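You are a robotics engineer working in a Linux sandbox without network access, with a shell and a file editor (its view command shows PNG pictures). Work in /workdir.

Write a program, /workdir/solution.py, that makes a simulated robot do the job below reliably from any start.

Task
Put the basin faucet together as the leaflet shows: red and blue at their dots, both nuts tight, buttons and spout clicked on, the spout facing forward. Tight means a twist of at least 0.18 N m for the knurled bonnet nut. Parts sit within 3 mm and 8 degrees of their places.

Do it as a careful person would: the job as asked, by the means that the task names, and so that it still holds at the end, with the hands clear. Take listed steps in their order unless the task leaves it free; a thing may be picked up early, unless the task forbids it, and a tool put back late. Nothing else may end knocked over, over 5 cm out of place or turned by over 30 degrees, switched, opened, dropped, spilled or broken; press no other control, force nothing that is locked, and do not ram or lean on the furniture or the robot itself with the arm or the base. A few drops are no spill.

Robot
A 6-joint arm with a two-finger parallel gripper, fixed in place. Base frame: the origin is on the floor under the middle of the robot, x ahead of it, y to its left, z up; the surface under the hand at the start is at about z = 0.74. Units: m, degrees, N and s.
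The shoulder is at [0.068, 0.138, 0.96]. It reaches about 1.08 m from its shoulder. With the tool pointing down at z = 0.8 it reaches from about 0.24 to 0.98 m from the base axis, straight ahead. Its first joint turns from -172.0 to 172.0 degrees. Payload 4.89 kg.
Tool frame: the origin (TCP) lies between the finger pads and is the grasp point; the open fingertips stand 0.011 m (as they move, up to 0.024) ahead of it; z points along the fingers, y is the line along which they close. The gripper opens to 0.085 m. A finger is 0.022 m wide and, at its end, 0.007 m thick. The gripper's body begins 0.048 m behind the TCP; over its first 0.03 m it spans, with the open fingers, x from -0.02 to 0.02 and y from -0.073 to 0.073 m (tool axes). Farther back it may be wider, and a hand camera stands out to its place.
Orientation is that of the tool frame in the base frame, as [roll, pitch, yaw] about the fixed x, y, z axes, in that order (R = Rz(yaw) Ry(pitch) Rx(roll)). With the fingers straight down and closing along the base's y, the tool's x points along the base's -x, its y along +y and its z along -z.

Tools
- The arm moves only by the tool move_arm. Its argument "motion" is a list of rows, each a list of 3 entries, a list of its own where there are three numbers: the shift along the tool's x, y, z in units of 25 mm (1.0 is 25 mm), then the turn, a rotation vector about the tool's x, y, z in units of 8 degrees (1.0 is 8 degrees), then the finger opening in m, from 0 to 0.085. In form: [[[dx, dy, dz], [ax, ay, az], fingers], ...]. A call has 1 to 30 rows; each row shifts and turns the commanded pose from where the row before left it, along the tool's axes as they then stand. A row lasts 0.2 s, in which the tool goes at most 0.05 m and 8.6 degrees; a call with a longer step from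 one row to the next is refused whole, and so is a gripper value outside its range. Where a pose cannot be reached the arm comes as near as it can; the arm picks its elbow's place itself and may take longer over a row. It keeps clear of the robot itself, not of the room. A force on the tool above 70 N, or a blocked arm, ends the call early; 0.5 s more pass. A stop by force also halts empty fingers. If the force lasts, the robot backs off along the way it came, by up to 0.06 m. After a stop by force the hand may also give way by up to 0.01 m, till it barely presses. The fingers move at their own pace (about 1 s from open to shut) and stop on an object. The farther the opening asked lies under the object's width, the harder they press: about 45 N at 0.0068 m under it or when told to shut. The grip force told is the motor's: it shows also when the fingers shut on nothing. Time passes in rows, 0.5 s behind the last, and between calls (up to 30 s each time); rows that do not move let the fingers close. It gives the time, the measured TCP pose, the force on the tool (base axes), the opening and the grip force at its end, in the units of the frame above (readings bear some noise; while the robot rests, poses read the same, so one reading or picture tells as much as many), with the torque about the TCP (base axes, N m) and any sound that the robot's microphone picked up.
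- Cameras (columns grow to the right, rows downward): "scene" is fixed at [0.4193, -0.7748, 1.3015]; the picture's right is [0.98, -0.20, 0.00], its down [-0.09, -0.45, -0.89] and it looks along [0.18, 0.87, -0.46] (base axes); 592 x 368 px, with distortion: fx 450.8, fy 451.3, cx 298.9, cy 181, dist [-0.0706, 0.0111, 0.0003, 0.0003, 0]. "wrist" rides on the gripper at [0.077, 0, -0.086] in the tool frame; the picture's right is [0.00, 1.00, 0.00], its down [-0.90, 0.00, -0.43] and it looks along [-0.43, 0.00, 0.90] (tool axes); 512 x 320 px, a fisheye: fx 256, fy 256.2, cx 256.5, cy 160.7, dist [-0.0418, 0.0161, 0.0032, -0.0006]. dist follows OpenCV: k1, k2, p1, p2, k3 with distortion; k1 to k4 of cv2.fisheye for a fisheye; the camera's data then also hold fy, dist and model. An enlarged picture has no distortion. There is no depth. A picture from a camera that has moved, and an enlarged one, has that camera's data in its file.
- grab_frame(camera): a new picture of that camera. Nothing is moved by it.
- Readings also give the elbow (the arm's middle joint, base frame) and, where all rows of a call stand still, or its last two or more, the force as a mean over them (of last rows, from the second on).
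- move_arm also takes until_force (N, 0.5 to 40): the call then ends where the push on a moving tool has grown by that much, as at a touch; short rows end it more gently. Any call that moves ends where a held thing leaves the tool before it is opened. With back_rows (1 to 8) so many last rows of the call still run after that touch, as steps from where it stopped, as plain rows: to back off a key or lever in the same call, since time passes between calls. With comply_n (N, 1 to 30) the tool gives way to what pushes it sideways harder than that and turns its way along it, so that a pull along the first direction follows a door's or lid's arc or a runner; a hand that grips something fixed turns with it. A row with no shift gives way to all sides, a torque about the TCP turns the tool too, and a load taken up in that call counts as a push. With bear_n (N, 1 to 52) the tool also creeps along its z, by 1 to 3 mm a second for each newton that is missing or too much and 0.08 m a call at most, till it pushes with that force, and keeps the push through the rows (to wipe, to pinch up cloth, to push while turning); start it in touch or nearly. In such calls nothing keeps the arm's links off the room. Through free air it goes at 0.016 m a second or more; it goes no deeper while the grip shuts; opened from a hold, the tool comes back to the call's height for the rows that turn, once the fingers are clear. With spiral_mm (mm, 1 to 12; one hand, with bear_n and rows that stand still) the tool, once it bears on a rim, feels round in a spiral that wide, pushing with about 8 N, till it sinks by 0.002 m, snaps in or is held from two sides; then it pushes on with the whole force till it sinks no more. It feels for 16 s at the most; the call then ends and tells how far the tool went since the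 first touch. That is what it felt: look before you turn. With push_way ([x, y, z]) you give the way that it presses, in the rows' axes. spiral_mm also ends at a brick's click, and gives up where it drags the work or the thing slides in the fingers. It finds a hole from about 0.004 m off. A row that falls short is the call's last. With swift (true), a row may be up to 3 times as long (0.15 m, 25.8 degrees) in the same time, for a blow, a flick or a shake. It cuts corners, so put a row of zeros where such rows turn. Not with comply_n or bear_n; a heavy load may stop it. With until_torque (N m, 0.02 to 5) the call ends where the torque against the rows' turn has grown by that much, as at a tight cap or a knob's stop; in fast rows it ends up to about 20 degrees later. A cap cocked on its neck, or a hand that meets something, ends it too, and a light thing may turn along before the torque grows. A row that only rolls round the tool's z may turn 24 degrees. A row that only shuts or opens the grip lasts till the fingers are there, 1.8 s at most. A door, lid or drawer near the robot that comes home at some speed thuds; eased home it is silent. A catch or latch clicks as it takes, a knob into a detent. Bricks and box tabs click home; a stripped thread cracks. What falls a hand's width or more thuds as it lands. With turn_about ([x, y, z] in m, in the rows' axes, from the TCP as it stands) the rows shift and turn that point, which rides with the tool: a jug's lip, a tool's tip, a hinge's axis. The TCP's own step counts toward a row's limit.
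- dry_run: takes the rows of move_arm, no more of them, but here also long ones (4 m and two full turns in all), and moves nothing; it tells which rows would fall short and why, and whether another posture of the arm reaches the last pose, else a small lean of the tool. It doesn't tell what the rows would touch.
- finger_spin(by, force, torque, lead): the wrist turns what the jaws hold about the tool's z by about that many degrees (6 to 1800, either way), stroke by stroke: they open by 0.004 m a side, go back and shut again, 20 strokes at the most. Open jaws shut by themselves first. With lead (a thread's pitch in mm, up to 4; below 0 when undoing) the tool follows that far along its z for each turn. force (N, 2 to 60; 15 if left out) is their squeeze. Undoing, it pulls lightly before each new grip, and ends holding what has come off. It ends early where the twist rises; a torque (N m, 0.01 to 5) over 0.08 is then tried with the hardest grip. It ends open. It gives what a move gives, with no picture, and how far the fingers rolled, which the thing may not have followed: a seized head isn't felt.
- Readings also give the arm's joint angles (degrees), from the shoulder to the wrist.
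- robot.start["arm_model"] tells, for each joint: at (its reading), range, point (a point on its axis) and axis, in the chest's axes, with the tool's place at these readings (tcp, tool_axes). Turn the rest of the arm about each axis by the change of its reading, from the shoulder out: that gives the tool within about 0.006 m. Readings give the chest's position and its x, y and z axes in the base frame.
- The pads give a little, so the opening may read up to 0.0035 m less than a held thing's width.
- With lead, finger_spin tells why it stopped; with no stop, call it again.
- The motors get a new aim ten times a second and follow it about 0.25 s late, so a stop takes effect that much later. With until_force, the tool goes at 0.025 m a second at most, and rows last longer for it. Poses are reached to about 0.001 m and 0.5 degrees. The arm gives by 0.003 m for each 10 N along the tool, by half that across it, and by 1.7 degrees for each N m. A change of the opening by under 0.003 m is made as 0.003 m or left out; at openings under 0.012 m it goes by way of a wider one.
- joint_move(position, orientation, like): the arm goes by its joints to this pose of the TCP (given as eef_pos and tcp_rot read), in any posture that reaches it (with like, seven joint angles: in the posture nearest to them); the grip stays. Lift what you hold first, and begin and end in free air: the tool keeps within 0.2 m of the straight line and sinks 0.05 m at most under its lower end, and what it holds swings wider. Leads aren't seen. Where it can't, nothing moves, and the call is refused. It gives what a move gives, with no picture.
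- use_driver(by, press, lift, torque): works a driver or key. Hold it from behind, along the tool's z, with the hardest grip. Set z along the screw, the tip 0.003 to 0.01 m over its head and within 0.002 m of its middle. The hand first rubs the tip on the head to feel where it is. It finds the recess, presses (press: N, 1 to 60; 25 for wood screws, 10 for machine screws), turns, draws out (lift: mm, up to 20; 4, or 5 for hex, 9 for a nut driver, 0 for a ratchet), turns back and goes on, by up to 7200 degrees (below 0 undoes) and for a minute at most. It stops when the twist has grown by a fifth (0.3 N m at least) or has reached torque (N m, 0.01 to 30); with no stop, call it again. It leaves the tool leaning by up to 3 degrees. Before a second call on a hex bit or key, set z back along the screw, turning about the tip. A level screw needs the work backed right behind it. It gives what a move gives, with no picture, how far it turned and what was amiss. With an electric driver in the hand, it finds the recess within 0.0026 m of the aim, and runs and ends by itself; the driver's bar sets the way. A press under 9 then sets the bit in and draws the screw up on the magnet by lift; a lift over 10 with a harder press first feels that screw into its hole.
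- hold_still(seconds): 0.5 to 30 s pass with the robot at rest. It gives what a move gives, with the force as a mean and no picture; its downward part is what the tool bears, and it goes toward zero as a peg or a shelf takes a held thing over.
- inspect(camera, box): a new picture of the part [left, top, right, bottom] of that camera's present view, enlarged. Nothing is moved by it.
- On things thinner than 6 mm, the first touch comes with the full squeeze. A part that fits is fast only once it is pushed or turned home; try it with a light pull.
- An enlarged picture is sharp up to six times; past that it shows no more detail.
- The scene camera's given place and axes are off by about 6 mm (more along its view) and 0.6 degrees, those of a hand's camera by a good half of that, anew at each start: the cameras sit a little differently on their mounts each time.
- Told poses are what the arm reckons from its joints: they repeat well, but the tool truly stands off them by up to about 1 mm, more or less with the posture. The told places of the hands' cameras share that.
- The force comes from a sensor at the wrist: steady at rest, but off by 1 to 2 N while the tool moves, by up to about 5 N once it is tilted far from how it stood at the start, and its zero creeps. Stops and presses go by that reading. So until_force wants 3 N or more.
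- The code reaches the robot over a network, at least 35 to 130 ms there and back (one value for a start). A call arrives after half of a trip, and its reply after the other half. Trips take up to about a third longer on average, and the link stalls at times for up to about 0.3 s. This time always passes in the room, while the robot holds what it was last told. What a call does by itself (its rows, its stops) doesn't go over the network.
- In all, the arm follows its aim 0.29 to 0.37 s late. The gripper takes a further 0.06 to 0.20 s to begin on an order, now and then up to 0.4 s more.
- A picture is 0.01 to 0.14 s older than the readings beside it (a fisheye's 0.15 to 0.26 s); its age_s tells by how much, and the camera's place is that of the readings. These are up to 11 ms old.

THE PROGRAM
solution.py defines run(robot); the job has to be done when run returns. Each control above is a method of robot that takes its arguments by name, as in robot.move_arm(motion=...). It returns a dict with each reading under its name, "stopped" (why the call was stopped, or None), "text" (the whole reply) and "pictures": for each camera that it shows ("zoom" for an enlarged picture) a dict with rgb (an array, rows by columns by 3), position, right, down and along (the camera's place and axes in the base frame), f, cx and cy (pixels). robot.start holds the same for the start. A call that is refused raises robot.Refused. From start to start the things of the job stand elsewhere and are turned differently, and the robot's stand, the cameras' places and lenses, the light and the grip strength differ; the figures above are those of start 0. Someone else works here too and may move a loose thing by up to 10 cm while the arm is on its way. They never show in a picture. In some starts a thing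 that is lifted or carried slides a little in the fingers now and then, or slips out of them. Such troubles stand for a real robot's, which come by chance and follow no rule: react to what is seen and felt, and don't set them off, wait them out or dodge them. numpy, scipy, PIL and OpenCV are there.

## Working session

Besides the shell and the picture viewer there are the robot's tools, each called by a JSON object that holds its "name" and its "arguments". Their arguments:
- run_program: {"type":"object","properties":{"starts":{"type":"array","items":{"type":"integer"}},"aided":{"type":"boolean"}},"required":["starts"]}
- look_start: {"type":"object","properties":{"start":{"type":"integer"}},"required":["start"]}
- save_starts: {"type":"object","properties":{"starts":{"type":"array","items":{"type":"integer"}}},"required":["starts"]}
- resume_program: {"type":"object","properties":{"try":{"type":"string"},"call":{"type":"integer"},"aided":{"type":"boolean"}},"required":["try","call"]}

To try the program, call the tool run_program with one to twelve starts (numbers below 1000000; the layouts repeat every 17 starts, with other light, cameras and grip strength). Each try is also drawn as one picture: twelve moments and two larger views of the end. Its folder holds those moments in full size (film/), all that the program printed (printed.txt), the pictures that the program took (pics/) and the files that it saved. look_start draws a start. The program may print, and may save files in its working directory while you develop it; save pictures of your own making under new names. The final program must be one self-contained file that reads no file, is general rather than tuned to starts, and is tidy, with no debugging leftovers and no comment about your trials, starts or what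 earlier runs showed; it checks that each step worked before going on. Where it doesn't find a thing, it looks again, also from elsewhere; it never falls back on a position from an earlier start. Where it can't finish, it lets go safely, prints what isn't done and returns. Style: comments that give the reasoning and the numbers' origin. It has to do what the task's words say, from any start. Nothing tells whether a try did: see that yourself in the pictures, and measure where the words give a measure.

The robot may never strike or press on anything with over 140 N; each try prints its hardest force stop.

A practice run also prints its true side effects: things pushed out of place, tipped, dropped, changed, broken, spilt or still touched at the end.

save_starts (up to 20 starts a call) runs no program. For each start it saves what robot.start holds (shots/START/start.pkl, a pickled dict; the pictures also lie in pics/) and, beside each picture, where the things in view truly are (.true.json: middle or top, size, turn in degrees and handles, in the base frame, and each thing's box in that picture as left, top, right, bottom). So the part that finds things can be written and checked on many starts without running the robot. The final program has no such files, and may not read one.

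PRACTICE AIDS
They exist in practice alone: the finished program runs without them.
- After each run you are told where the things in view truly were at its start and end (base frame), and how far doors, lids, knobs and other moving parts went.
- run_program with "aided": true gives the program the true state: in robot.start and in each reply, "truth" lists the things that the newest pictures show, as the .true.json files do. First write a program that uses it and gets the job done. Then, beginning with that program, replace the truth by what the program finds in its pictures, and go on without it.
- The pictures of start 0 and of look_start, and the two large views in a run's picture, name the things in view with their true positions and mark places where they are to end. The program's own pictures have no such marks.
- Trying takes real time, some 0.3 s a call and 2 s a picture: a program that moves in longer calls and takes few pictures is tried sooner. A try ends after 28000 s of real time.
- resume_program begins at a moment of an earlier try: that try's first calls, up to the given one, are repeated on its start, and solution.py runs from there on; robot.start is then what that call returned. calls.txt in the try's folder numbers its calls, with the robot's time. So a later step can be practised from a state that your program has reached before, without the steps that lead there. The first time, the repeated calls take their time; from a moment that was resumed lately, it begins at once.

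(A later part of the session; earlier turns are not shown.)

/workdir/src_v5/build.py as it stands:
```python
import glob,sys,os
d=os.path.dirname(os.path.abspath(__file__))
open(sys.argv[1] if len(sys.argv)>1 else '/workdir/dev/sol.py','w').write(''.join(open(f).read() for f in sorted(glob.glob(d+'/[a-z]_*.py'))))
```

```bash
cd /workdir; wc -l src/*.py; cat dev/mk.sh; cat dev/tail.py; cat tmp/ed.py; cat tmp/lib.py; cat tmp/x.py
```

```text
   278 src/a_geometry.py
   140 src/b_things.py
     3 src/build.py
   229 src/c_vision.py
   279 src/d_search.py
   204 src/e_arm.py
    98 src/f_world.py
   227 src/g_scout.py
   290 src/h_hands.py
   306 src/i_job.py
  2054 total
#!/bin/bash
# mk.sh [extra.py] : dev build with tail
cd /workdir; python3 src/build.py; cat dev/sol.py dev/tail.py $1 > solution.py; python3 -m py_compile solution.py && python3 -m pyflakes dev/sol.py 2>/dev/null; wc -l dev/sol.py


# ---- development tail
import pickle, time, traceback, os
np.set_printoptions(precision=2, suppress=True, linewidth=200)
_LOG, _TRUTH, _CTX, _JOB, _CALLS = [], {}, [], [], [0]
_NAMES = {id(v): k.split()[-1] for k, v in KIT.items()} | {id(BASE): 'base', id(REST): 'rest'}
def _fmt(x):
    if isinstance(x, Body):
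        s = f"<{_NAMES.get(id(x.shape))} {(x.middle()-[0,0,TABLE])*1e3} up{x.pose[2,2]:.2f} yaw{heading(x.pose[:3,0]):.0f}"
        T = [t for n, L in _TRUTH.items() for t in L if {'cartridge':'cartridge','rod':'rod','rest':'rest','spout':'faucet spout'}.get(_NAMES.get(id(x.shape)), _NAMES.get(id(x.shape), '?')) in n]
        if T: s += f" err{min((((carry(x.pose, np.array([0.0485, 0, 0.052])) if x.shape is SPOUT else x.middle())-t['centre'])*1e3 for t in T), key=np.linalg.norm).round(1)}"
        return s + ">"
    if isinstance(x, Plan): return f"Plan({x.cost:.2f} w{x.grip.opening} {'work' if x.grip.working else 'other'} {untwist(x.grip.pose)[:3]*1e3} z{x.grip.pose[:3,2]})"
    if isinstance(x, Step): return x.name
    if isinstance(x, (float, np.floating)): return f"{x:.3g}"
    if isinstance(x, tuple) and len(x) == 2: return f"({_fmt(x[0])},{_fmt(x[1])})"
    if isinstance(x, (str, bool, int, np.bool_)): return str(x)
    return ''
def _trace(owner, name, after=None, quiet=False):
    f = getattr(owner, name) if owner else globals()[name]
    def g(*a, **k):
        _CTX.append(name + ':' + ','.join(filter(None, map(_fmt, a)))[:40]); t0 = time.process_time(); n0 = len(_LOG)
        try: r = f(*a, **k)
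        finally: label = _CTX.pop()
        arm = _JOB[0].arm
        if not quiet: print(f"{arm.reply['time_s']:6.1f} #{_CALLS[0]} p{len(_LOG)} {' '*len(_CTX)}{label} -> {_fmt(r)} {after(_JOB[0], *a) if after else ''}", flush=True)
        return r
    setattr(owner, name, g) if owner else globals().__setitem__(name, g)
def _state(j, *a):
    arm = j.arm; s = f"F{arm.force} w{arm.width} g{arm.reply['finger_force']} {'CLICKED' * arm.clicked} {(arm.reply['stopped'] or '')[8:50]}"
    if arm.held and 'base' in j.world.things: s = f"held@{carry(inverse(j.world.things['base'].pose), (arm.tool @ arm.held.pose)[:3,3])*1e3} " + s
    else: s = f"tip {(arm.tool[2,3]-TABLE-fingertip(arm.width))*1e3:.1f} " + s
    return s
def _held(j, *a):
    h = j.arm.held
    return f"{untwist(h.pose)[:3]*1e3} axis{h.pose[:3,2]*57.3} {_fmt(h.at(j.arm.tool @ h.pose))}"
_trace(Scout, 'find_base', lambda j, *a: f"{untwist(j.world.things['base'].pose)[[0,1,5]]*[1e3,1e3,57.3]} mount {untwist(j.scout.lens.mount)*1e3}")
_trace(Scout, 'search', lambda j, s, v, n, *a: _fmt(j.world.things.get(n)))
_trace(Scout, 'confirm', lambda j, s, n: _fmt(j.world.things.get(n)))
_trace(Hands, 'plan'); _trace(Hands, 'close_on', _held); _trace(Hands, 'check_held', _held); _trace(Hands, 'set_aside'); _trace(Hands, 'let_go', quiet=True)
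_trace(Arm, 'feel', _state); _trace(Arm, 'bear', _state); _trace(Arm, 'unload', _state)
for _n in ('refit', 'find_spout', 'base_guess'): _trace(None, _n, quiet=_n == 'refit')
_bf = best_fit
def best_fit(*a, **k):
    r = _bf(*a, **k)
    c = [x.split(':')[0] for x in _CTX]
    if c and (c[-1] in ('close_on', 'inspect', 'check_held') or c[-2:] == ['confirm', 'refit']): print('            fit', c[-1], _fmt(r))
    return r
_trace(Assembly, 'inspect', lambda j, s, st, *a: f"{untwist(inverse(j.seat(st)) @ j.world.things[st.name].pose)*[1e3,1e3,1e3,57.3,57.3,57.3] if st.name in j.world.things else None}")
_trace(Assembly, 'screw_down', _state); _trace(Hands, 'clear', quiet=True)
_pic = Arm.picture
def _picture(self, *a):
    z = _pic(self, *a); j = _JOB[0]
    _LOG.append(dict(z, rgb=cv2.imencode('.png', z['rgb'], [cv2.IMWRITE_PNG_COMPRESSION, 3])[1], tool=self.tool, w=round(self.width, 3), ctx=list(_CTX), truth={k: list(v) for k, v in _TRUTH.items()}, t=self.reply['time_s'],
                     things={k: b.pose for k, b in j.world.things.items()}, held=self.held and self.held.pose, lens=j.scout.lens and (j.scout.lens.mount, j.scout.lens.green)))
    return z
Arm.picture = _picture
class _Robot:
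    def __init__(s, r): s.r, s.start, s.Refused = r, r.start, r.Refused
    def __getattr__(s, n):
        def call(**k):
            r = getattr(s.r, n)(**k); _CALLS[0] += 1
            new = {}
            for t in r.get('truth') or []: new.setdefault(t['name'], []).append(t)
            if n == 'inspect':
                for k_, L in new.items():
                    old = [o for o in _TRUTH.get(k_, []) if all(np.linalg.norm(np.subtract(o['centre'], t['centre'])) > 0.03 for t in L)]
                    _TRUTH[k_] = L + old[:3]
            if n == 'finger_spin': print('            spin', r['eef_pos'], r.get('fingers rolled'), r['stopped'], r.get('heard'))
            elif r.get('heard') or (r.get('stopped') and 'as much as was asked' not in r['stopped']): print('            !!', n, r.get('heard'), r['stopped'])
            return r
        return call
_mount = Assembly.mount
def _dump(self, name):
    w = self.world
    pickle.dump(dict(last_seen=dict(w.last_seen), things={k: b.pose for k, b in w.things.items()}, mounted=set(w.mounted), table={k: (v.astype(np.float32) if v.dtype == float else v) for k, v in w.table.__dict__.items()}, lens=(self.scout.lens.mount, self.scout.lens.green), start=self.arm.robot.start, call=_CALLS[0]),
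                open(f"state_{name.replace(' ', '_')}.pkl", 'wb'))
def _mount2(self, step):
    _dump(self, step.name)
    print(f"==== {step.name} #{_CALLS[0]} cpu {time.process_time():.0f}")
    return _mount(self, step)
Assembly.mount = _mount2
_init = Assembly.__init__
def _init2(self, robot): _JOB.append(self); _init(self, robot)
Assembly.__init__ = _init2
def _shape(n): return {'base': BASE, 'rest': REST}.get(n) or KIT[n]
def _load(j, S):
    w = j.world; w.things = {k: Body(_shape(k), p) for k, p in S['things'].items()}; w.mounted = S['mounted']; w.last_seen = S.get('last_seen', {})
    w.table = Table.__new__(Table); w.table.__dict__ = S['table']; j.scout.lens = Lens(S['lens'][1]); j.scout.lens.mount = S['lens'][0]
_run = run
import builtins
_SAID = []; _OUT = open('trace.txt', 'w')
def print(*a, **k):
    t = ' '.join(map(str, a))
    if (t.startswith('The ') and not t.endswith('is on.')) or t.startswith('Stopped') or t.startswith('Traceback'): _SAID.append(t[-110:])
    _OUT.write(t + '\n'); _OUT.flush()
def run(robot):
    r = _Robot(robot)
    try:
        if not _STATE and not _HOOK: _run(r)
        else:
            S = pickle.load(open(_STATE, 'rb')) if _STATE else None
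            j = Assembly.__new__(Assembly)
            if S:
                now = r.start; r.start = S['start']; j.__init__(r); j.arm.note(now, resync=True); j.arm.opening = min(j.arm.width, 0.085); _load(j, S); _CALLS[0] = S['call']
            else: j.__init__(r); j.scout.open_up()
            if _HOOK: _HOOK(j)
            else:
                for step in j.steps():
                    if step.name not in j.world.mounted: j.mount(step)
    except Exception: print('Traceback ' + traceback.format_exc()[-1500:])
    for i in range(0, len(_LOG), 80): pickle.dump(_LOG[i:i+80], open(f'log{i//80}.pkl', 'wb'))
    builtins.print('; '.join(_SAID)[-600:])
    builtins.print(f"END mounted {len(_JOB[0].world.mounted)} t {_JOB[0].arm.reply['time_s']} calls {_CALLS[0]} pics {len(_LOG)} cpu {time.process_time():.0f}")
_HOOK = _STATE = None
def _p(f): return '/workdir/'+f if '.' in f else f'/workdir/src/{f}.py'
def sub(f, a, b, n=1):
    f=_p(f); s=open(f).read(); assert s.count(a)>=1, (f,a); open(f,'w').write(s.replace(a,b) if n==0 else s.replace(a,b,n))
def cut(f, a, b, new):
    f=_p(f); s=open(f).read(); i=s.index(a); j=s.index(b,i) if b else len(s); open(f,'w').write(s[:i]+new+s[j:])
import sys, pickle, os, subprocess
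subprocess.run(['python3','/workdir/src/build.py'])
exec(open('/workdir/dev/sol.py').read())
np.set_printoptions(precision=2, suppress=True, linewidth=200)
def shape_of(n): return {'base': BASE, 'rest': REST}.get(n) or KIT[n]
class FakeRobot:
    def __init__(s, start): s.start = start
    class Refused(Exception): pass
def load_state(run, step):
    S = pickle.load(open(f"/workdir/runs/{run}/state_{step.replace(' ','_')}.pkl", 'rb'))
    j = Assembly(FakeRobot(S['start'])); w = j.world
    w.things = {k: Body(shape_of(k), p) for k, p in S['things'].items()}; w.mounted = S['mounted']
    w.table = Table.__new__(Table); w.table.__dict__ = S['table']; j.scout.lens = Lens(S['lens'][1]); j.scout.lens.mount = S['lens'][0]
    return j
def load_log(run):
    import glob
    L = [e for f in sorted(glob.glob(f"/workdir/runs/{run}/log*.pkl")) for e in pickle.load(open(f, 'rb'))]
    return L
def view_of(e, lens=None):
    if lens is None:
        lens = Lens(e['lens'][1]); lens.mount = e['lens'][0]
    return View(dict(e, rgb=cv2.imdecode(e['rgb'], 1)), lens, e['tool'], e['w'])
def things_of(e): return {k: Body(shape_of(k), p) for k, p in e['things'].items()}
def drawn(e, bodies=(), v=None, colour=(255,0,255), size=400):
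    img = cv2.imdecode(e['rgb'], 1).copy(); v = v or view_of(e)
    for b in bodies:
        p = edge_samples(v, b, [], 1e-3)[0]
        for x, y in v.pixels(p): cv2.circle(img, (int(round(x)), int(round(y))), 0, colour, -1)
    return cv2.resize(img, (size, size), interpolation=cv2.INTER_AREA)
def sheet(imgs, cols=4, out='/workdir/tmp/m.png'):
    imgs = list(imgs); imgs += [imgs[0]*0]*(-len(imgs) % cols)
    cv2.imwrite(out, np.vstack([np.hstack(imgs[i:i+cols]) for i in range(0, len(imgs), cols)])[..., ::-1])
def table_map(j, size=600):
    t = j.world.table; img = np.zeros((*t.bare.shape, 3), np.uint8)
    img[..., 1] = 90*t.bare + 60*t.top; img[..., 0] = (t.rise/0.3*200 + 55*(t.rise > 0)); img[..., 2] = 255*footprint(j.world.others(), t.grid, 0.001)
    return cv2.resize(img[::-1], (size, size), interpolation=cv2.INTER_NEAREST)
_STATE='/workdir/runs/048_start275/state_seal.pkl'
def _HOOK(j):
    step = Step("seal", POST, Heights(72, 62, 36.5, 34.5), j.push_over)
    j.world.things['seal'] = Body(SEAL, j.seat(step))
    j.mount(step)
```

```bash
cd /workdir; cat src/a_geometry.py src/b_things.py
```

```text
"""Assemble the basin faucet of the leaflet with one arm and its hand camera.

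Every thing is modelled by a few cylinders and boxes. The models are fitted to
pictures to find the things, to see how a part lies in the fingers and to check
that it sits; the same models keep the hand clear of what it must not touch.

Poses are 4 x 4 matrices in the robot's base frame, in metres. The sizes of the
things are in millimetres, measured in enlarged pictures and with the gripper.
"""
import contextlib
import functools
import itertools
from collections import namedtuple

import cv2
import numpy as np
from scipy.spatial import cKDTree
from scipy.spatial.transform import Rotation

MM = 0.001
TABLE = 0.74  # height of the work surface, as the task gives it
X, Y, Z = np.eye(3)


class Setback(Exception):
    """A step went wrong in a way that a fresh look and another try may mend."""


# ---------------------------------------------------------------- geometry

def unit(v):
    return v / (np.linalg.norm(v, axis=-1, keepdims=True) + 1e-12)


def pose(rotation=np.eye(3), position=(0, 0, 0)):
    matrix = np.eye(4)
    matrix[:3, :3], matrix[:3, 3] = rotation, position
    return matrix


def shift(vector):
    return pose(position=vector)


def twist(motion):
    """The pose for six numbers: a shift, then a rotation vector in radians."""
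    return pose(cv2.Rodrigues(np.array(motion[3:], float))[0], motion[:3])


def turn(axis, degrees):
    return twist(np.r_[0, 0, 0, axis * np.radians(degrees)])


def about(point, motion):
    """A turn carried out about a point instead of the origin."""
    return shift(point) @ motion @ shift(-point)


def untwist(matrix):
    return np.r_[matrix[:3, 3], Rotation.from_matrix(matrix[:3, :3]).as_rotvec()]


def inverse(matrix):
    return pose(matrix[:3, :3].T, -matrix[:3, :3].T @ matrix[:3, 3])


def carry(matrix, points):
    return points @ matrix[:3, :3].T + matrix[:3, 3]


def angle(a, b):
    return np.degrees(np.arccos(np.clip(unit(a) @ unit(b), -1, 1)))


def heading(vector):
    return np.degrees(np.arctan2(vector[1], vector[0]))


def skew_of(place, seat, period):
    """By how many degrees a pose is turned about z from a seat, for a thing that repeats with that period."""
    return period and (heading(place[:3, 0]) - heading(seat[:3, 0]) + period / 2) % period - period / 2


def height_of(place):
    """How many mm a point or a pose lies over the table."""
    return ((place[2, 3] if place.ndim == 2 else place[2]) - TABLE) / MM


def axes_along(z):
    """Right-handed axes whose third is z."""
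    x = unit(np.cross(Y if abs(z[1]) < 0.9 else X, z))
    return np.column_stack([x, np.cross(z, x), z])


def spaced(low, high, step):
    """Evenly spread values at most step apart that keep off both ends."""
    count = max(1, int(np.ceil((high - low) / step)))
    return low + (np.arange(count) + 0.5) * (high - low) / count


def circle(radius, step):
    """Unit vectors round the z axis, about step apart on a circle of that radius."""
    turns = spaced(0, 2 * np.pi, min(step / radius, np.pi / 4))
    return np.column_stack([np.cos(turns), np.sin(turns), 0 * turns])


# ------------------------------------------------------------------ solids

# What a pixel may show, as bits. Chrome counts as grey where it mirrors the
# ceiling or the walls; elsewhere it takes on the colour of the table.
GREEN, GREY, WOOD, BRASS, RED, BLUE, BLACK = (1 << bit for bit in range(7))

# radii is None for a box, else the radius at the lower and the upper end; rims
# tells which ends show an edge; bore is the radius of a hole along the axis.
Solid = namedtuple("Solid", "frame half paint radii rims bore")


def bar(start, end, radius, paint, taper=0, rims=(0, 1), bore=0):
    """A cylinder, or with taper a cone that widens by so much, between two points."""
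    start, end = np.array(start) * MM, np.array(end) * MM
    frame = pose(axes_along(unit(end - start)), (start + end) / 2)
    radii = np.array([radius, radius + taper]) * MM
    half = [radii.mean(), radii.mean(), np.linalg.norm(end - start) / 2]
    return Solid(frame, half, paint, radii, rims, bore * MM)


def drum(radius, low, high, paint, at=(0, 0), **details):
    return bar((*at, low), (*at, high), radius, paint, **details)


def box(xs, ys, zs, paint, rims=(0, 1)):
    low, high = np.sort([xs, ys, zs]).T * MM
    return Solid(shift((low + high) / 2), (high - low) / 2, paint, None, rims, 0)


def creases(solid, step):
    """Yield points on a solid's sharp edges, and the edges' directions there."""
    for end in solid.rims:
        height = Z * solid.half[2] * (2 * end - 1)
        if solid.radii is not None:
            for radius in filter(None, (solid.radii[end], solid.bore)):
                out = circle(radius, step)
                yield out * radius + height, np.cross(Z, out)
            continue
        for axis, side in itertools.product((0, 1), (-1, 1)):
            way, out = np.eye(3)[axis], np.eye(3)[1 - axis] * side
            along = spaced(-solid.half[axis], solid.half[axis], step)[:, None]
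            yield along * way + out * solid.half + height, 0 * along + way
    if solid.radii is None and len(solid.rims) == 2:
        along = spaced(-solid.half[2], solid.half[2], step)[:, None]
        for corner in itertools.product((-1, 1), (-1, 1), (0,)):
            yield along * Z + solid.half * corner, 0 * along + Z


def skin(solid, step=3 * MM):
    """Points all over a solid's surface."""
    ticks = [np.linspace(-h, h, int(2 * h / step) + 2) for h in solid.half]
    grid = np.stack(np.meshgrid(*ticks), -1).reshape(-1, 3)
    grid = grid[np.isclose(abs(grid), solid.half).any(1)]
    if solid.radii is not None:
        radius = np.interp(grid[:, 2], ticks[2][[0, -1]], solid.radii)
        reach = np.hypot(grid[:, 0], grid[:, 1]) + 1e-9
        side = np.isclose(abs(grid[:, :2]), solid.half[0]).any(1)
        grid[:, :2] *= np.where(side | (reach > radius), radius / reach, 1)[:, None]
    return carry(solid.frame, grid)


class Shape:
    """A union of solids in its own frame; grain is the spacing of its samples."""

    def __init__(self, solids, grain=1.5):
        self.solids, self.grain = solids, grain * MM
        self.axes = np.array([s.frame[:3, :3] for s in solids])
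        self.centres = np.array([s.frame[:3, 3] for s in solids])
        self.half = np.array([s.half for s in solids])
        self.round = np.array([s.radii is not None for s in solids])
        self.paint = np.array([s.paint for s in solids])
        self.bore = np.array([s.bore for s in solids])
        signs = np.array(list(itertools.product((-1, 1), repeat=3)))
        self.corners = np.vstack([carry(s.frame, signs * s.half) for s in solids])
        self.middle = (self.corners.min(0) + self.corners.max(0)) / 2
        self.radius = np.linalg.norm(self.corners - self.middle, axis=1).max()

    def skin(self):
        return np.vstack([skin(s) for s in self.solids])

    def creases(self):
        return [(carry(s.frame, points), ways @ s.frame[:3, :3].T)
                for s in self.solids for points, ways in creases(s, self.grain)]

    def edges(self, eye):
        """Points and directions of the creases and of the outline as seen from eye."""
        found = list(self.creases)
        for solid in self.solids:
            if solid.radii is None:
                continue
            x, y, z = carry(inverse(solid.frame), eye)
            slope = np.diff(solid.radii)[0] / (2 * solid.half[2])
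            # The outline of a cone is where its tangent plane holds the eye.
            cosine = (solid.half[0] + slope * z) / np.hypot(x, y)
            if abs(cosine) >= 1:
                continue
            along = spaced(-solid.half[2], solid.half[2], self.grain)[:, None]
            for side in np.arctan2(y, x) + np.arccos(cosine) * np.array([-1, 1]):
                out = np.array([np.cos(side), np.sin(side), 0])
                way = Z + slope * out
                found.append((carry(solid.frame, out * solid.half[0] + along * way),
                              0 * along + solid.frame[:3, :3] @ unit(way)))
        return found

    def distance(self, points):
        """How far each point lies outside the shape (inside: below zero)."""
        local = abs((points - self.centres[:, None]) @ self.axes)
        flat = local[self.round]
        flat[..., 0], flat[..., 1] = np.hypot(flat[..., 0], flat[..., 1]), 0
        local[self.round] = flat
        over = local - self.half[:, None]
        outside = np.linalg.norm(np.maximum(over, 0), axis=-1)
        return (outside + np.minimum(over.max(-1), 0)).min(0)

    def cast(self, eye, rays, grow=0.0):
        """How far each ray goes till it meets the grown shape (inf: never), and which solid."""
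        start = (eye - self.centres[:, None]) @ self.axes
        way = rays @ self.axes + 1e-12
        half = np.maximum(self.half[:, None] + grow, 1e-5)
        middle, spread = -start / way, half / abs(way)
        # For a cylinder one circle takes the place of the two pairs of side planes.
        o, d = start[self.round, :, :2], way[self.round, :, :2]
        speed = (d * d).sum(-1, keepdims=True)
        nearest = -(o * d).sum(-1, keepdims=True) / speed
        room = half[self.round, :, :1] ** 2 - ((o + nearest * d) ** 2).sum(-1, keepdims=True)
        middle[self.round, :, :2] = nearest
        spread[self.round, :, :2] = np.sign(room) * np.sqrt(abs(room) / speed)
        enter, leave = (middle - spread).max(-1), (middle + spread).min(-1)
        depth = np.where((enter < leave) & (enter > 0), enter, np.inf)
        return depth.min(0), depth.argmin(0)

    def surface(self, points, solid):
        """The normals at points on these solids, and whether each lies in a bore."""
        local = np.einsum("ni,nij->nj", points - self.centres[solid], self.axes[solid])
        face = (abs(local) - self.half[solid]).argmax(1)
        reach = np.hypot(local[:, 0], local[:, 1])
        normals = np.eye(3)[face] * np.sign(local)
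        side = self.round[solid] & (reach > self.half[solid, 0] - 1e-6)
        normals[side] = unit(local[side] * [1, 1, 0])
        return np.einsum("nij,nj->ni", self.axes[solid], normals), reach < self.bore[solid]


class Body(namedtuple("Body", "shape pose")):
    """A shape at a place."""

    def at(self, place):
        return Body(self.shape, place)

    def middle(self):
        return carry(self.pose, self.shape.middle)

    def skin(self):
        return carry(self.pose, self.shape.skin)

    def distance(self, points):
        return self.shape.distance(carry(inverse(self.pose), points))

    def cast(self, eye, rays, grow=0.0):
        return self.shape.cast(carry(inverse(self.pose), eye), rays @ self.pose[:3, :3], grow)


def first_hit(bodies, eye, rays, grow):
    """How far each ray goes till it meets one of the bodies."""
    depth = np.full(len(rays), np.inf)
    for body in bodies:
        aside = np.linalg.norm(np.cross(body.middle() - eye, rays), axis=1)
        near = aside < body.shape.radius + grow
        if near.any():
            depth[near] = np.minimum(depth[near], body.cast(eye, rays[near], grow)[0])
    return depth


# -------------------------------------------------------------- the things
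# Each part has its origin in the middle of its foot and z along its axis.

# A line in a part on which both pads can bear, the part's width across it, and
# the steps in degrees in which the closing direction can go round that line.
Hold = namedtuple("Hold", "start end width step")


class Part(Shape):
    """A piece of the kit.

    mark is the paint by which it is first noticed and the size of that patch;
    period is the turn about z after which it is the same again (0: it is round);
    fingertips is their height on it in the working grip, from above on the first hold.
    """

    def __init__(self, solids, mark, period, holds, fingertips, grain=1):
        super().__init__(solids, grain)
        self.mark, self.size, self.period, self.fingertips = mark[0], mark[1] * MM, period, fingertips * MM
        self.holds = [Hold(np.array(a) * MM, np.array(b) * MM, width * MM, step) for a, b, width, step in holds]


def upright_hold(low, high, width, step=15):
    return (0, 0, low), (0, 0, high), width, step


def bevelled(radius, low, high, bevel, paint, rims=(0, 1), at=(0, 0), bore=0, underbore=0):
    """A cylinder whose upper edge is cut off at 45 degrees, with the holes in its top and its foot."""
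    return [drum(radius, low, high - bevel, paint, at, rims=rims, bore=underbore),
            drum(radius, high - bevel, high, paint, at, taper=-bevel, rims=(1,), bore=bore)]


def cartridge(colour):
    """A body with a coloured band, a neck, a square stem for the handle and a pin for the button."""
    solids = [drum(9.9, 0, 4.3, 0, rims=(0,)), drum(9.9, 4.3, 16.2, colour), drum(9.9, 16.2, 20.7, BRASS, rims=(1,)),
              *bevelled(7, 20.7, 37.1, 1.3, BRASS), box((-4.4, 4.4), (-4.4, 4.4), (37.1, 52.3), BRASS),
              *bevelled(2.9, 52.3, 60, 1.5, BRASS)]
    return Part(solids, (BRASS, 16), 90, [upright_hold(38, 52, 8.8, 90), upright_hold(1, 20, 19.8)], 39)


def handle():
    """A square hub with a square hole and four arms that end in knobs."""
    solids = [box((-10.3, 10.3), (-10.3, 10.3), (0, 15.4), GREY)._replace(bore=5.5 * MM),
              box((-5, 5), (-5, 5), (14, 15.4), 0, rims=(1,))]
    for way in (X, Y, -X, -Y):
        a, b, c, d, e = (reach * way + 8 * Z for reach in (10, 20.3, 23, 25.5, 28.4))
        solids += [bar(a, b, 3.6, GREY, rims=()), bar(b, c, 3.4, GREY, taper=2.1, rims=()),
                   bar(c, d, 5.5, GREY), bar(d, e, 5.5, GREY, taper=-3, rims=(1,))]
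    return Part(solids, (GREY, 40), 90, [upright_hold(5.5, 10.5, 56.8, 90)], 2)


def spout():
    """A tube that rises from its socket, runs 98 mm along x and turns down to the nozzle."""
    quarter = np.linspace(0, np.pi / 2, 5)
    line = ([(0, 0, 26.8)] + [(25.7 - 25.7 * np.cos(a), 0, 61.5 + 25.7 * np.sin(a)) for a in quarter]
            + [(82.1 + 15.7 * np.sin(a), 0, 71.5 + 15.7 * np.cos(a)) for a in quarter] + [(97.8, 0, 55.3)])
    solids = [*bevelled(14.8, 0, 26.8, 3.2, GREY, underbore=11.6), drum(12.1, 43.7, 55.3, GREY, at=(97.8, 0)),
              *(bar(a, b, 11.3, GREY, rims=()) for a, b in zip(line, line[1:]))]
    holds = [upright_hold(31, 66, 22.6, 180), upright_hold(31, 66, 22.6), ((23, 0, 87.2), (84, 0, 87.2), 22.6, 15)]
    return Part(solids, (GREY, 23), 360, holds, 36, grain=2)


# The base has x from the left socket to the right one and its front at -y.
SOCKETS = ((-100, 0), (100, 0))
DOTS = ((-100, -38), (100, -38))
POST, GUIDE = (0, -6), (0, 27)


def base():
    solids = [box((-150, 150), (-44.5, 44.5), (0, 20), WOOD, rims=()),
              box((-128, 128), (-30, 36), (20, 30), GREY, rims=()),
              box((-172, 172), (-11, 11), (0, 6), 0, rims=()),
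              drum(16, 30, 34, 0, at=POST, rims=()), *bevelled(9, 34, 60, 2, BRASS, at=POST, rims=(1,)),
              drum(6.7, 30, 53.6, 0, at=GUIDE, rims=(1,))]
    for socket, dot in zip(SOCKETS, DOTS):
        solids += [*bevelled(14.3, 30, 54.4, 0.9, BRASS, rims=(), at=socket, bore=12),
                   drum(4.6, 20, 21, RED | BLUE, at=dot, rims=(1,))]
    return Shape(solids, grain=1)


BASE = base()
HOLDER = (-83.5, 0)  # where the lift rod stands on the spout rest
REST = Shape([box((-94.6, 94.6), (-29.8, 29.8), (0, 11.5), WOOD),
              box((27.8, 57), (-21.8, 21.8), (11.5, 55.2), WOOD, rims=(1,)),
              drum(8.1, 11.5, 32, GREY, at=HOLDER, rims=(1,)), drum(9.1, 11.5, 29.5, GREY, at=(-55.5, 0), rims=(1,))],
             grain=3)
CARTRIDGE = {colour: cartridge(colour) for colour in (RED, BLUE)}
BUTTON = {colour: Part(bevelled(9, 0, 10.8, 2.1, colour), (colour, 18), 0, [upright_hold(0, 8.7, 18)], 2)
          for colour in (RED, BLUE)}
NUT = Part([drum(17.7, 0, 12, BRASS, rims=(0,), bore=14.5), drum(17.7, 12, 15.4, BRASS, rims=(1,), bore=7.6)],
           (BRASS, 36), 0, [upright_hold(0, 15.4, 36.4)], 3, grain=1.5)
COVER = Part(bevelled(21.9, 0, 40.2, 2, GREY, bore=7.7, underbore=19.5), (GREY, 40), 0,
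             [upright_hold(0, 38, 43.7)], 22, grain=1.5)
HANDLE = handle()
SEAL = Part([drum(15.5, 0, 8, BLACK, bore=9.5)], (BLACK, 30), 0, [upright_hold(0, 8, 31)], 1.5)
SPOUT = spout()
SPAN = np.array([0.049, 0, 0.087])  # the middle of the spout's level run
SPOUT_ENDS = np.array([[0, 0, 0.02], [0.098, 0, 0.06]])
ROD = Part([drum(2, 0, 65.5, GREY, rims=(0,)), drum(4.9, 65.5, 67.5, GREY, taper=2, rims=(0,)),
            *bevelled(6.9, 67.5, 81.5, 2.2, GREY)], (GREY, 14), 0, [upright_hold(67.5, 79, 13.7)], 64)

# These parts have much the same outline both ways up; the rim of a small hole tells their ends apart.
TELLTALES = {part: Shape([drum(radius, height - 0.1, height, 0, rims=(1,))], grain=0.5) for part, radius, height
             in ((NUT, 7.6, 15.4), (COVER, 7.7, 40.2), (BUTTON[RED], 3.3, 0), (BUTTON[BLUE], 3.3, 0))}

# Large things come first: once found, they explain patches that small ones might be taken for.
KIT = {"spout": SPOUT, "lift rod": ROD, "hot cover": COVER, "cold cover": COVER, "hot nut": NUT, "cold nut": NUT,
       "hot cartridge": CARTRIDGE[RED], "cold cartridge": CARTRIDGE[BLUE], "hot button": BUTTON[RED],
       "cold button": BUTTON[BLUE], "seal": SEAL, "hot handle": HANDLE, "cold handle": HANDLE}


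def squeezed_seal(closing):
    """The seal as it looks between pads that close along this direction: 24 mm wide, but as long as before."""
    return Shape([drum(12, 0, 8, BLACK, at=side * np.cross(closing, Z)[:2], bore=6) for side in (-3.5, 3.5)])


PADS = Shape([box((-10.6, 10.6), (side * 42.5, side * 44.2), (-25.7, 11.7), 0) for side in (-1, 1)], grain=1)


def fingertip(width):
    """How far the fingertips stand ahead of the TCP; they swing on links 57 mm long."""
    return 0.011 + 0.94 * (np.sqrt(0.0571 ** 2 - (width / 2 - 0.0049) ** 2) - 0.043)


@functools.lru_cache
def gripper(width):
    """The gripper in the tool frame: two wedge-shaped fingers, knuckles, links, palm, coupling, camera and wrist."""
    half, tip = width / 2 / MM, fingertip(width) / MM
    span = max(half + 31, 64)
    limbs = [(x, half, half + thickness, tip - 37, tip - back)
             for x, thickness, back in ((11, 7.5, 0), (7.5, 15, 3), (9, 20, 10), (11, 25, 22))]
    limbs += [(14, half, half + 30, tip - 50, tip - 36), (20, 8, span, -50, tip - 50)]
    return Shape([*(box((-x, x), (side * inner, side * outer), zs, 0) for x, inner, outer, *zs in limbs for side in (-1, 1)),
                  box((-20, 20), (-span, span), (-100, -48), 0), drum(42, -150, -70, 0),
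                  box((30, 105), (-22, 22), (-135, -72), 0), drum(45, -290, -150, 0)])


FINGER_CORNERS = 64  # so many of the gripper's corners, the first, belong to its fingers
```

```bash
cd /workdir; cat src/i_job.py
```

```text
# ------------------------------------------------------------------ the job

# Heights of a part's foot over the table, in mm: clear of all that stands at its seat, past
# the last ledge on which it can catch on its way down, the most that passes for home, and home.
Heights = namedtuple("Heights", "clear entered passable home")
Step = namedtuple("Step", "name place heights finish")

# Push fits take 45 N at most, and 52 N is all that the arm can bear on them with. The
# arm is a spring that lets fly when a fit gives way, so the push grows in small steps.
PUSHES = (12, 19, 26, 33, 40, 46, 52, 52)


class Assembly:
    """The leaflet's steps: each is tried till a look at the result bears it out."""

    def __init__(self, robot):
        self.arm = Arm(robot)
        self.world = World(self.arm.kinematics)
        self.scout = Scout(self.arm, self.world)
        self.hands = Hands(self.arm, self.world, self.scout)
        self.silent = set()

    def steps(self):
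        base = self.world.things["base"]
        views = self.scout.look_round(carry(base.pose, np.r_[0, DOTS[0][1], 21] * MM), 0.26, 2)
        dots = [square(carry(base.pose, np.r_[dot, 21] * MM), 3 * MM, MM) for dot in DOTS]
        redness = [paint_share(views, dot, RED).mean() - paint_share(views, dot, BLUE).mean() for dot in dots]
        if abs(redness[0] - redness[1]) < 0.2:
            raise Setback("the red and the blue dot are not to be seen")
        valves = dict(zip(("hot", "cold"), SOCKETS if redness[0] > redness[1] else SOCKETS[::-1]))
        layers = (("cartridge", Heights(66, 49.5, 37.2, 35), self.push_home),
                  ("nut", Heights(104, 52.5, 45.8, 44.4), self.screw_down),
                  ("cover", Heights(104, 32.5, 32, 30), self.leave),
                  ("handle", Heights(104, 75.5, 74.5, 72.8), self.leave),
                  ("button", Heights(106, 93, 92, 90), self.click_on))
        return [*(Step(f"{side} {kind}", socket, heights, finish)
                  for kind, heights, finish in layers for side, socket in valves.items()),
                Step("seal", POST, Heights(72, 62, 36.5, 34.5), self.push_over),
                Step("spout", POST, Heights(72, 50, 45, 42.5), self.swing_and_click),
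                Step("lift rod", GUIDE, Heights(66, 38, 34.5, 32), self.leave)]

    def seat(self, step):
        """The part's pose at home. The spout's x, and so its nozzle, points to the base's front."""
        return self.world.things["base"].pose @ shift(np.r_[step.place, step.heights.home] * MM) @ turn(Z, -90)

    def seats(self, step):
        """The poses at which the part may be put on, each with a cost."""
        part = KIT[step.name]
        if part is SPOUT:
            # It swivels till it clicks, so it may go on askew if the hand needs the room beside a valve.
            return [(self.seat(step) @ turn(Z, yaw), abs(yaw) / 300) for yaw in range(-50, 51, 10)]
        return [(self.seat(step) @ yaw, 0) for yaw in yaws(360, part.period or 30)]

    def is_on(self, step):
        """Whether the part has been put on its seat, home or not."""
        body = self.world.things[step.name]
        # The seal swivels on the post's tip as on a ball.
        aside, tilt = (4, 40) if body.shape is SEAL else (6, 12)
        return (np.linalg.norm((body.pose - self.seat(step))[:2, 3]) < aside * MM and angle(body.pose[:3, 2], Z) < tilt
                and height_of(body.pose) < step.heights.clear - 6)

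    def locate(self, step):
        """Make sure where the part is. If it was last at its seat, it is sought on that first."""
        world, name = self.world, step.name
        last = world.things[name].pose[:3, 3] if name in world.things else world.last_seen.get(name, np.zeros(3))
        if not (np.linalg.norm((last - self.seat(step)[:3, 3])[:2]) < 0.03 and self.inspect(step)):
            self.scout.locate(name)

    def plan_working_grip(self, step, goals):
        part = KIT[step.name]
        return self.hands.plan(step.name, working_grips(part), goals, self.seat(step) if part is SPOUT else None)

    def bring(self, step):
        """Put the part on its seat from wherever it lies, and keep hold of it."""
        name, part, hands = step.name, KIT[step.name], self.hands
        # What lies upside down and far away has to be set aside three times.
        for _ in range(4):
            self.locate(step)
            if self.is_on(step):
                return
            body = self.world.things[name]
            plan = upright(body) and self.plan_working_grip(step, self.seats(step))
            if not plan and part in (SPOUT, ROD):
                plan = hands.plan(name, other_grips(part, [body.pose, self.seat(step)]), self.seats(step))
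            if plan:
                hands.close_on(name, plan.grip)
                hands.lift(plumb=plan.grip.working and part is not SPOUT)
                hands.hover(plan.goal, (step.heights.clear - step.heights.home) * MM)
                return self.work_down(step)
            hands.set_aside(name)
        raise Setback("it could not be brought into a good grip")

    def work_down(self, step):
        """Lower the held part. Where it stops, push lightly, then feel round for the way in, then rock it."""
        arm, hands = self.arm, self.hands
        if arm.held.shape is SEAL:
            # Its hole is squeezed too narrow for the post, so it is only set on the post's tip, 59 mm up.
            arm.feel(shift((59 - height_of(hands.held_pose())) * MM * Z) @ arm.aim, 4, 2 * MM)
            return
        spiral = functools.partial(arm.bear, 10, spiral_mm=3)
        remedies = [lambda: arm.bear(10), spiral, spiral, lambda: self.rock(2), spiral, lambda: self.rock(3), spiral]
        while True:
            way = max(height_of(hands.held_pose()) - step.heights.home + 6, 3)
            if not arm.feel(shift(-way * MM * Z) @ arm.aim, 4, 2 * MM):
                raise Setback("it finds nothing to rest on")
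            if height_of(hands.held_pose()) < step.heights.entered:
                return
            if not remedies:
                raise Setback("it does not go on")
            remedies.pop(0)()
            arm.unload()

    def rock(self, degrees):
        """Bear on the held part while it is tilted and twisted to and fro about its foot."""
        foot = self.hands.held_pose()[:3, 3]
        turns = [turn(axis, side * degrees) for side in (1, -1) for axis in (X, Y, 1.5 * Z)] + [np.eye(4)]
        self.arm.bear(12, [about(foot, rock) @ self.arm.aim for rock in turns for _ in range(3)])

    def release(self, step):
        self.hands.let_go(step.name)
        if not (self.inspect(step) and self.is_on(step)):
            raise Setback("it did not stay on its seat")

    def hold(self, step):
        """Have the part, which is on its seat, in the working grip and as far down as it goes freely."""
        arm, hands = self.arm, self.hands
        if arm.held and hands.grip.working:
            return
        if arm.held:
            self.release(step)
        plan = self.plan_working_grip(step, [(self.world.things[step.name].pose, 0)])
        if not plan:
            raise Setback("there is no room to take hold of it")
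        hands.close_on(step.name, plan.grip)
        self.work_down(step)

    def press(self, done):
        """Bear down ever harder till it is done, and a step harder to be sure."""
        arm, width, sure = self.arm, self.arm.width, False
        for force in PUSHES:
            arm.bear(force)
            if "passed its limit" in str(arm.reply["stopped"]) or arm.width > width + 1.4 * MM:
                raise Setback("the fingers are slipping off it")
            if sure:
                break
            sure = done()
        arm.unload()

    def touch_top(self, step, top, width):
        """Set the empty fingertips, width apart, on the part's top, which lies at least so many mm over the table."""
        self.world.things[step.name] = Body(KIT[step.name], self.seat(step))
        # The fingers pass closer to the post than a plan allows, so they are planned for a little wider.
        grips = from_above((top - step.heights.home) * MM, width + 3 * MM, 15, [(width + 3 * MM, 0)])
        plan = self.hands.plan(step.name, grips, [(self.seat(step), 0)])
        if not plan:
            raise Setback("there is no room to press on it")
        self.hands.touch(self.seat(step), plan.grip._replace(opening=width))

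    # The ways to finish a step. Each begins with the part on its seat.

    def leave(self, step):
        """Covers, handles and the rod just rest in their places."""
        if not self.arm.held:
            self.hold(step)
        self.hands.let_go(step.name)

    def push_home(self, step):
        """The pads slip at some 20 N; the fingertips then push on the cartridge's neck, 37 mm over its foot."""
        self.hold(step)
        self.press(lambda: height_of(self.arm.fingertips()) < step.heights.home + 37.5)
        self.hands.let_go(step.name, self.seat(step))

    def screw_down(self, step):
        """0.25 N m leaves a good margin over the 0.18 asked for. The thread has three turns of 1.75 mm."""
        arm = self.arm
        self.hold(step)
        self.world.things[step.name], arm.held = Body(NUT, self.seat(step)), None
        for _ in range(4):
            arm.note(arm.robot.finger_spin(by=1080, force=15, torque=0.25, lead=1.75), resync=True)
            if stopped := arm.reply["stopped"]:
                break
        arm.opening = arm.width
        self.hands.withdraw()
        if "rose to the torque" not in str(stopped):
            raise Setback("it does not get tight")

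    def click_on(self, step):
        if self.arm.held:
            self.release(step)
        self.touch_top(step, step.heights.home + 10.8, 0)
        self.press(lambda: self.arm.clicked)
        self.hands.withdraw()
        self.demand_click(step)

    def push_over(self, step):
        """Let go on the post's tip, 60 mm up, the seal rounds out but may hang askew.

        Fingertips 12 mm apart can't skid off it; they level it and push it flush
        with the tip. Then they straddle the post and push it the rest of the way.
        """
        arm, top = self.arm, step.heights.home + 8
        if arm.held:
            self.release(step)
        if height_of(self.world.things[step.name].middle()) > 56:
            self.touch_top(step, 62.5, 0.012)
            arm.bear(15)
            # A millimetre off centre, it hangs on the post's bevel however hard it is pressed.
            if height_of(arm.fingertips()) > 63.5:
                arm.bear(15, spiral_mm=3)
            arm.unload()
            self.hands.withdraw()
        self.touch_top(step, top, 0.021)
        self.press(lambda: height_of(arm.fingertips()) < top + 2)
        if height_of(arm.fingertips()) < top - 4:
            raise Setback("it is not under the fingertips")
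        self.hands.withdraw()

    def swing_and_click(self, step):
        """Once it has clicked the spout no longer swivels, so it is turned to the front first."""
        arm, hands, seat = self.arm, self.hands, self.seat(step)
        self.hold(step)
        # It hangs a little askew on its post, too, which would jam it.
        now = hands.held_pose()
        goal = pose(seat[:3, :3], np.r_[seat[:2, 3], now[2, 3]])
        arm.follow(paced(lambda share: blend(now, goal, share) @ inverse(now) @ arm.aim, 2 * MM),
                   steer=False, until_force=25)
        self.press(lambda: arm.clicked)
        hands.let_go(step.name, seat)
        self.demand_click(step)

    def demand_click(self, step):
        """A click moves a part by only 2 mm, too little to be sure of by eye, so a silent one gets a second go."""
        if self.arm.clicked:
            return
        if step.name not in self.silent:
            self.silent.add(step.name)
            raise Setback("it has not clicked")
        print(f"No click was heard from the {step.name}, though it was pressed twice with all force.")

    def inspect(self, step, sides=3):
        """Look at the part's seat from several sides. Tells whether it is there, and if so notes how it lies."""
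        world, seat, part = self.world, self.seat(step), KIT[step.name]
        others = world.others(step.name)
        views = self.scout.look_round(carry(seat, part.middle) + 0.01 * Z, 2 * part.radius + 0.04,
                                      sides + 2 * (part is SPOUT), others)
        heights = (0, 5) if part is SPOUT else (0, 2, 5, 9, 14, 19, 24)
        guesses = [Body(part, shift(high * MM * Z) @ seat @ yaw) for high in heights for yaw in yaws(part.period or 1, 7.5)]
        guesses.sort(key=lambda guess: -quality(views, guess, others))
        found = best_fit(views, guesses[:8], others, freedom((1, 1, 3), (3, 3, 10)), (8 if part is SPOUT else 3) * MM)
        if part is SPOUT:
            found = best_fit(views, [found[1]], others, ANY_WAY, 4 * MM)
            if found[0] < SURE:
                found = best_of([found, find_spout(views, world.table, found[1].middle(), others)])
        elif part is SEAL or found[0] < SURE:
            level = seat @ turn(Z, skew_of(found[1].pose, seat, part.period))
            tilts = [turn(axis, degrees) for axis in circle(1, 1) for degrees in (15, 35)]
            guesses = [Body(part, shift(high * MM * Z) @ level @ tilt) for high in (5, 12, 19, 26) for tilt in tilts]
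            found = best_of([found, best_fit(views, guesses, others, ANY_WAY, 4 * MM)])
        # The bare collar round the post is as wide as the seal and may pass for it with a quality of up to 0.6.
        there = found[0] > (0.65 if part is SEAL else LIKELY)
        if there:
            world.things[step.name] = found[1]
        return there

    def is_home(self, step):
        """Whether the part was seen at home, with a margin to the task's 3 mm and 8 degrees."""
        (part, place), seat = self.world.things[step.name], self.seat(step)
        aside = (carry(place, part.middle * Z) - seat[:3, 3])[:2]
        return (np.linalg.norm(aside) < 2.5 * MM and height_of(place) < step.heights.passable
                and angle(place[:3, 2], Z) < 6.5 and abs(skew_of(place, seat, part.period)) < 6.5)

    def check(self, step):
        """Three views can misjudge a height by some mm, so six have to agree before the work is done again."""
        if not any(self.inspect(step, sides) and self.is_home(step) for sides in (3, 6)):
            raise Setback("it does not sit right")

    def mount(self, step):
        self.arm.clicked = False
        for _ in range(8):
            try:
                self.hands.clear(step.name)
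                self.bring(step)
                step.finish(step)
                self.check(step)
                self.world.mounted.add(step.name)
                return print(f"The {step.name} is on.")
            except (Setback, self.arm.robot.Refused) as setback:
                print(f"The {step.name}: {setback}.")
                self.world.last_seen[step.name] = self.arm.fingertips()
        self.hands.clear(step.name)
        raise Setback(f"the {step.name} could not be put on")

    def work(self):
        self.scout.open_up()
        for step in self.steps():
            self.mount(step)


def run(robot):
    assembly = Assembly(robot)
    try:
        assembly.work()
    except (Setback, robot.Refused) as trouble:
        print(f"Stopped: {trouble}. Not done:", ", ".join(name for name in KIT if name not in assembly.world.mounted))
```

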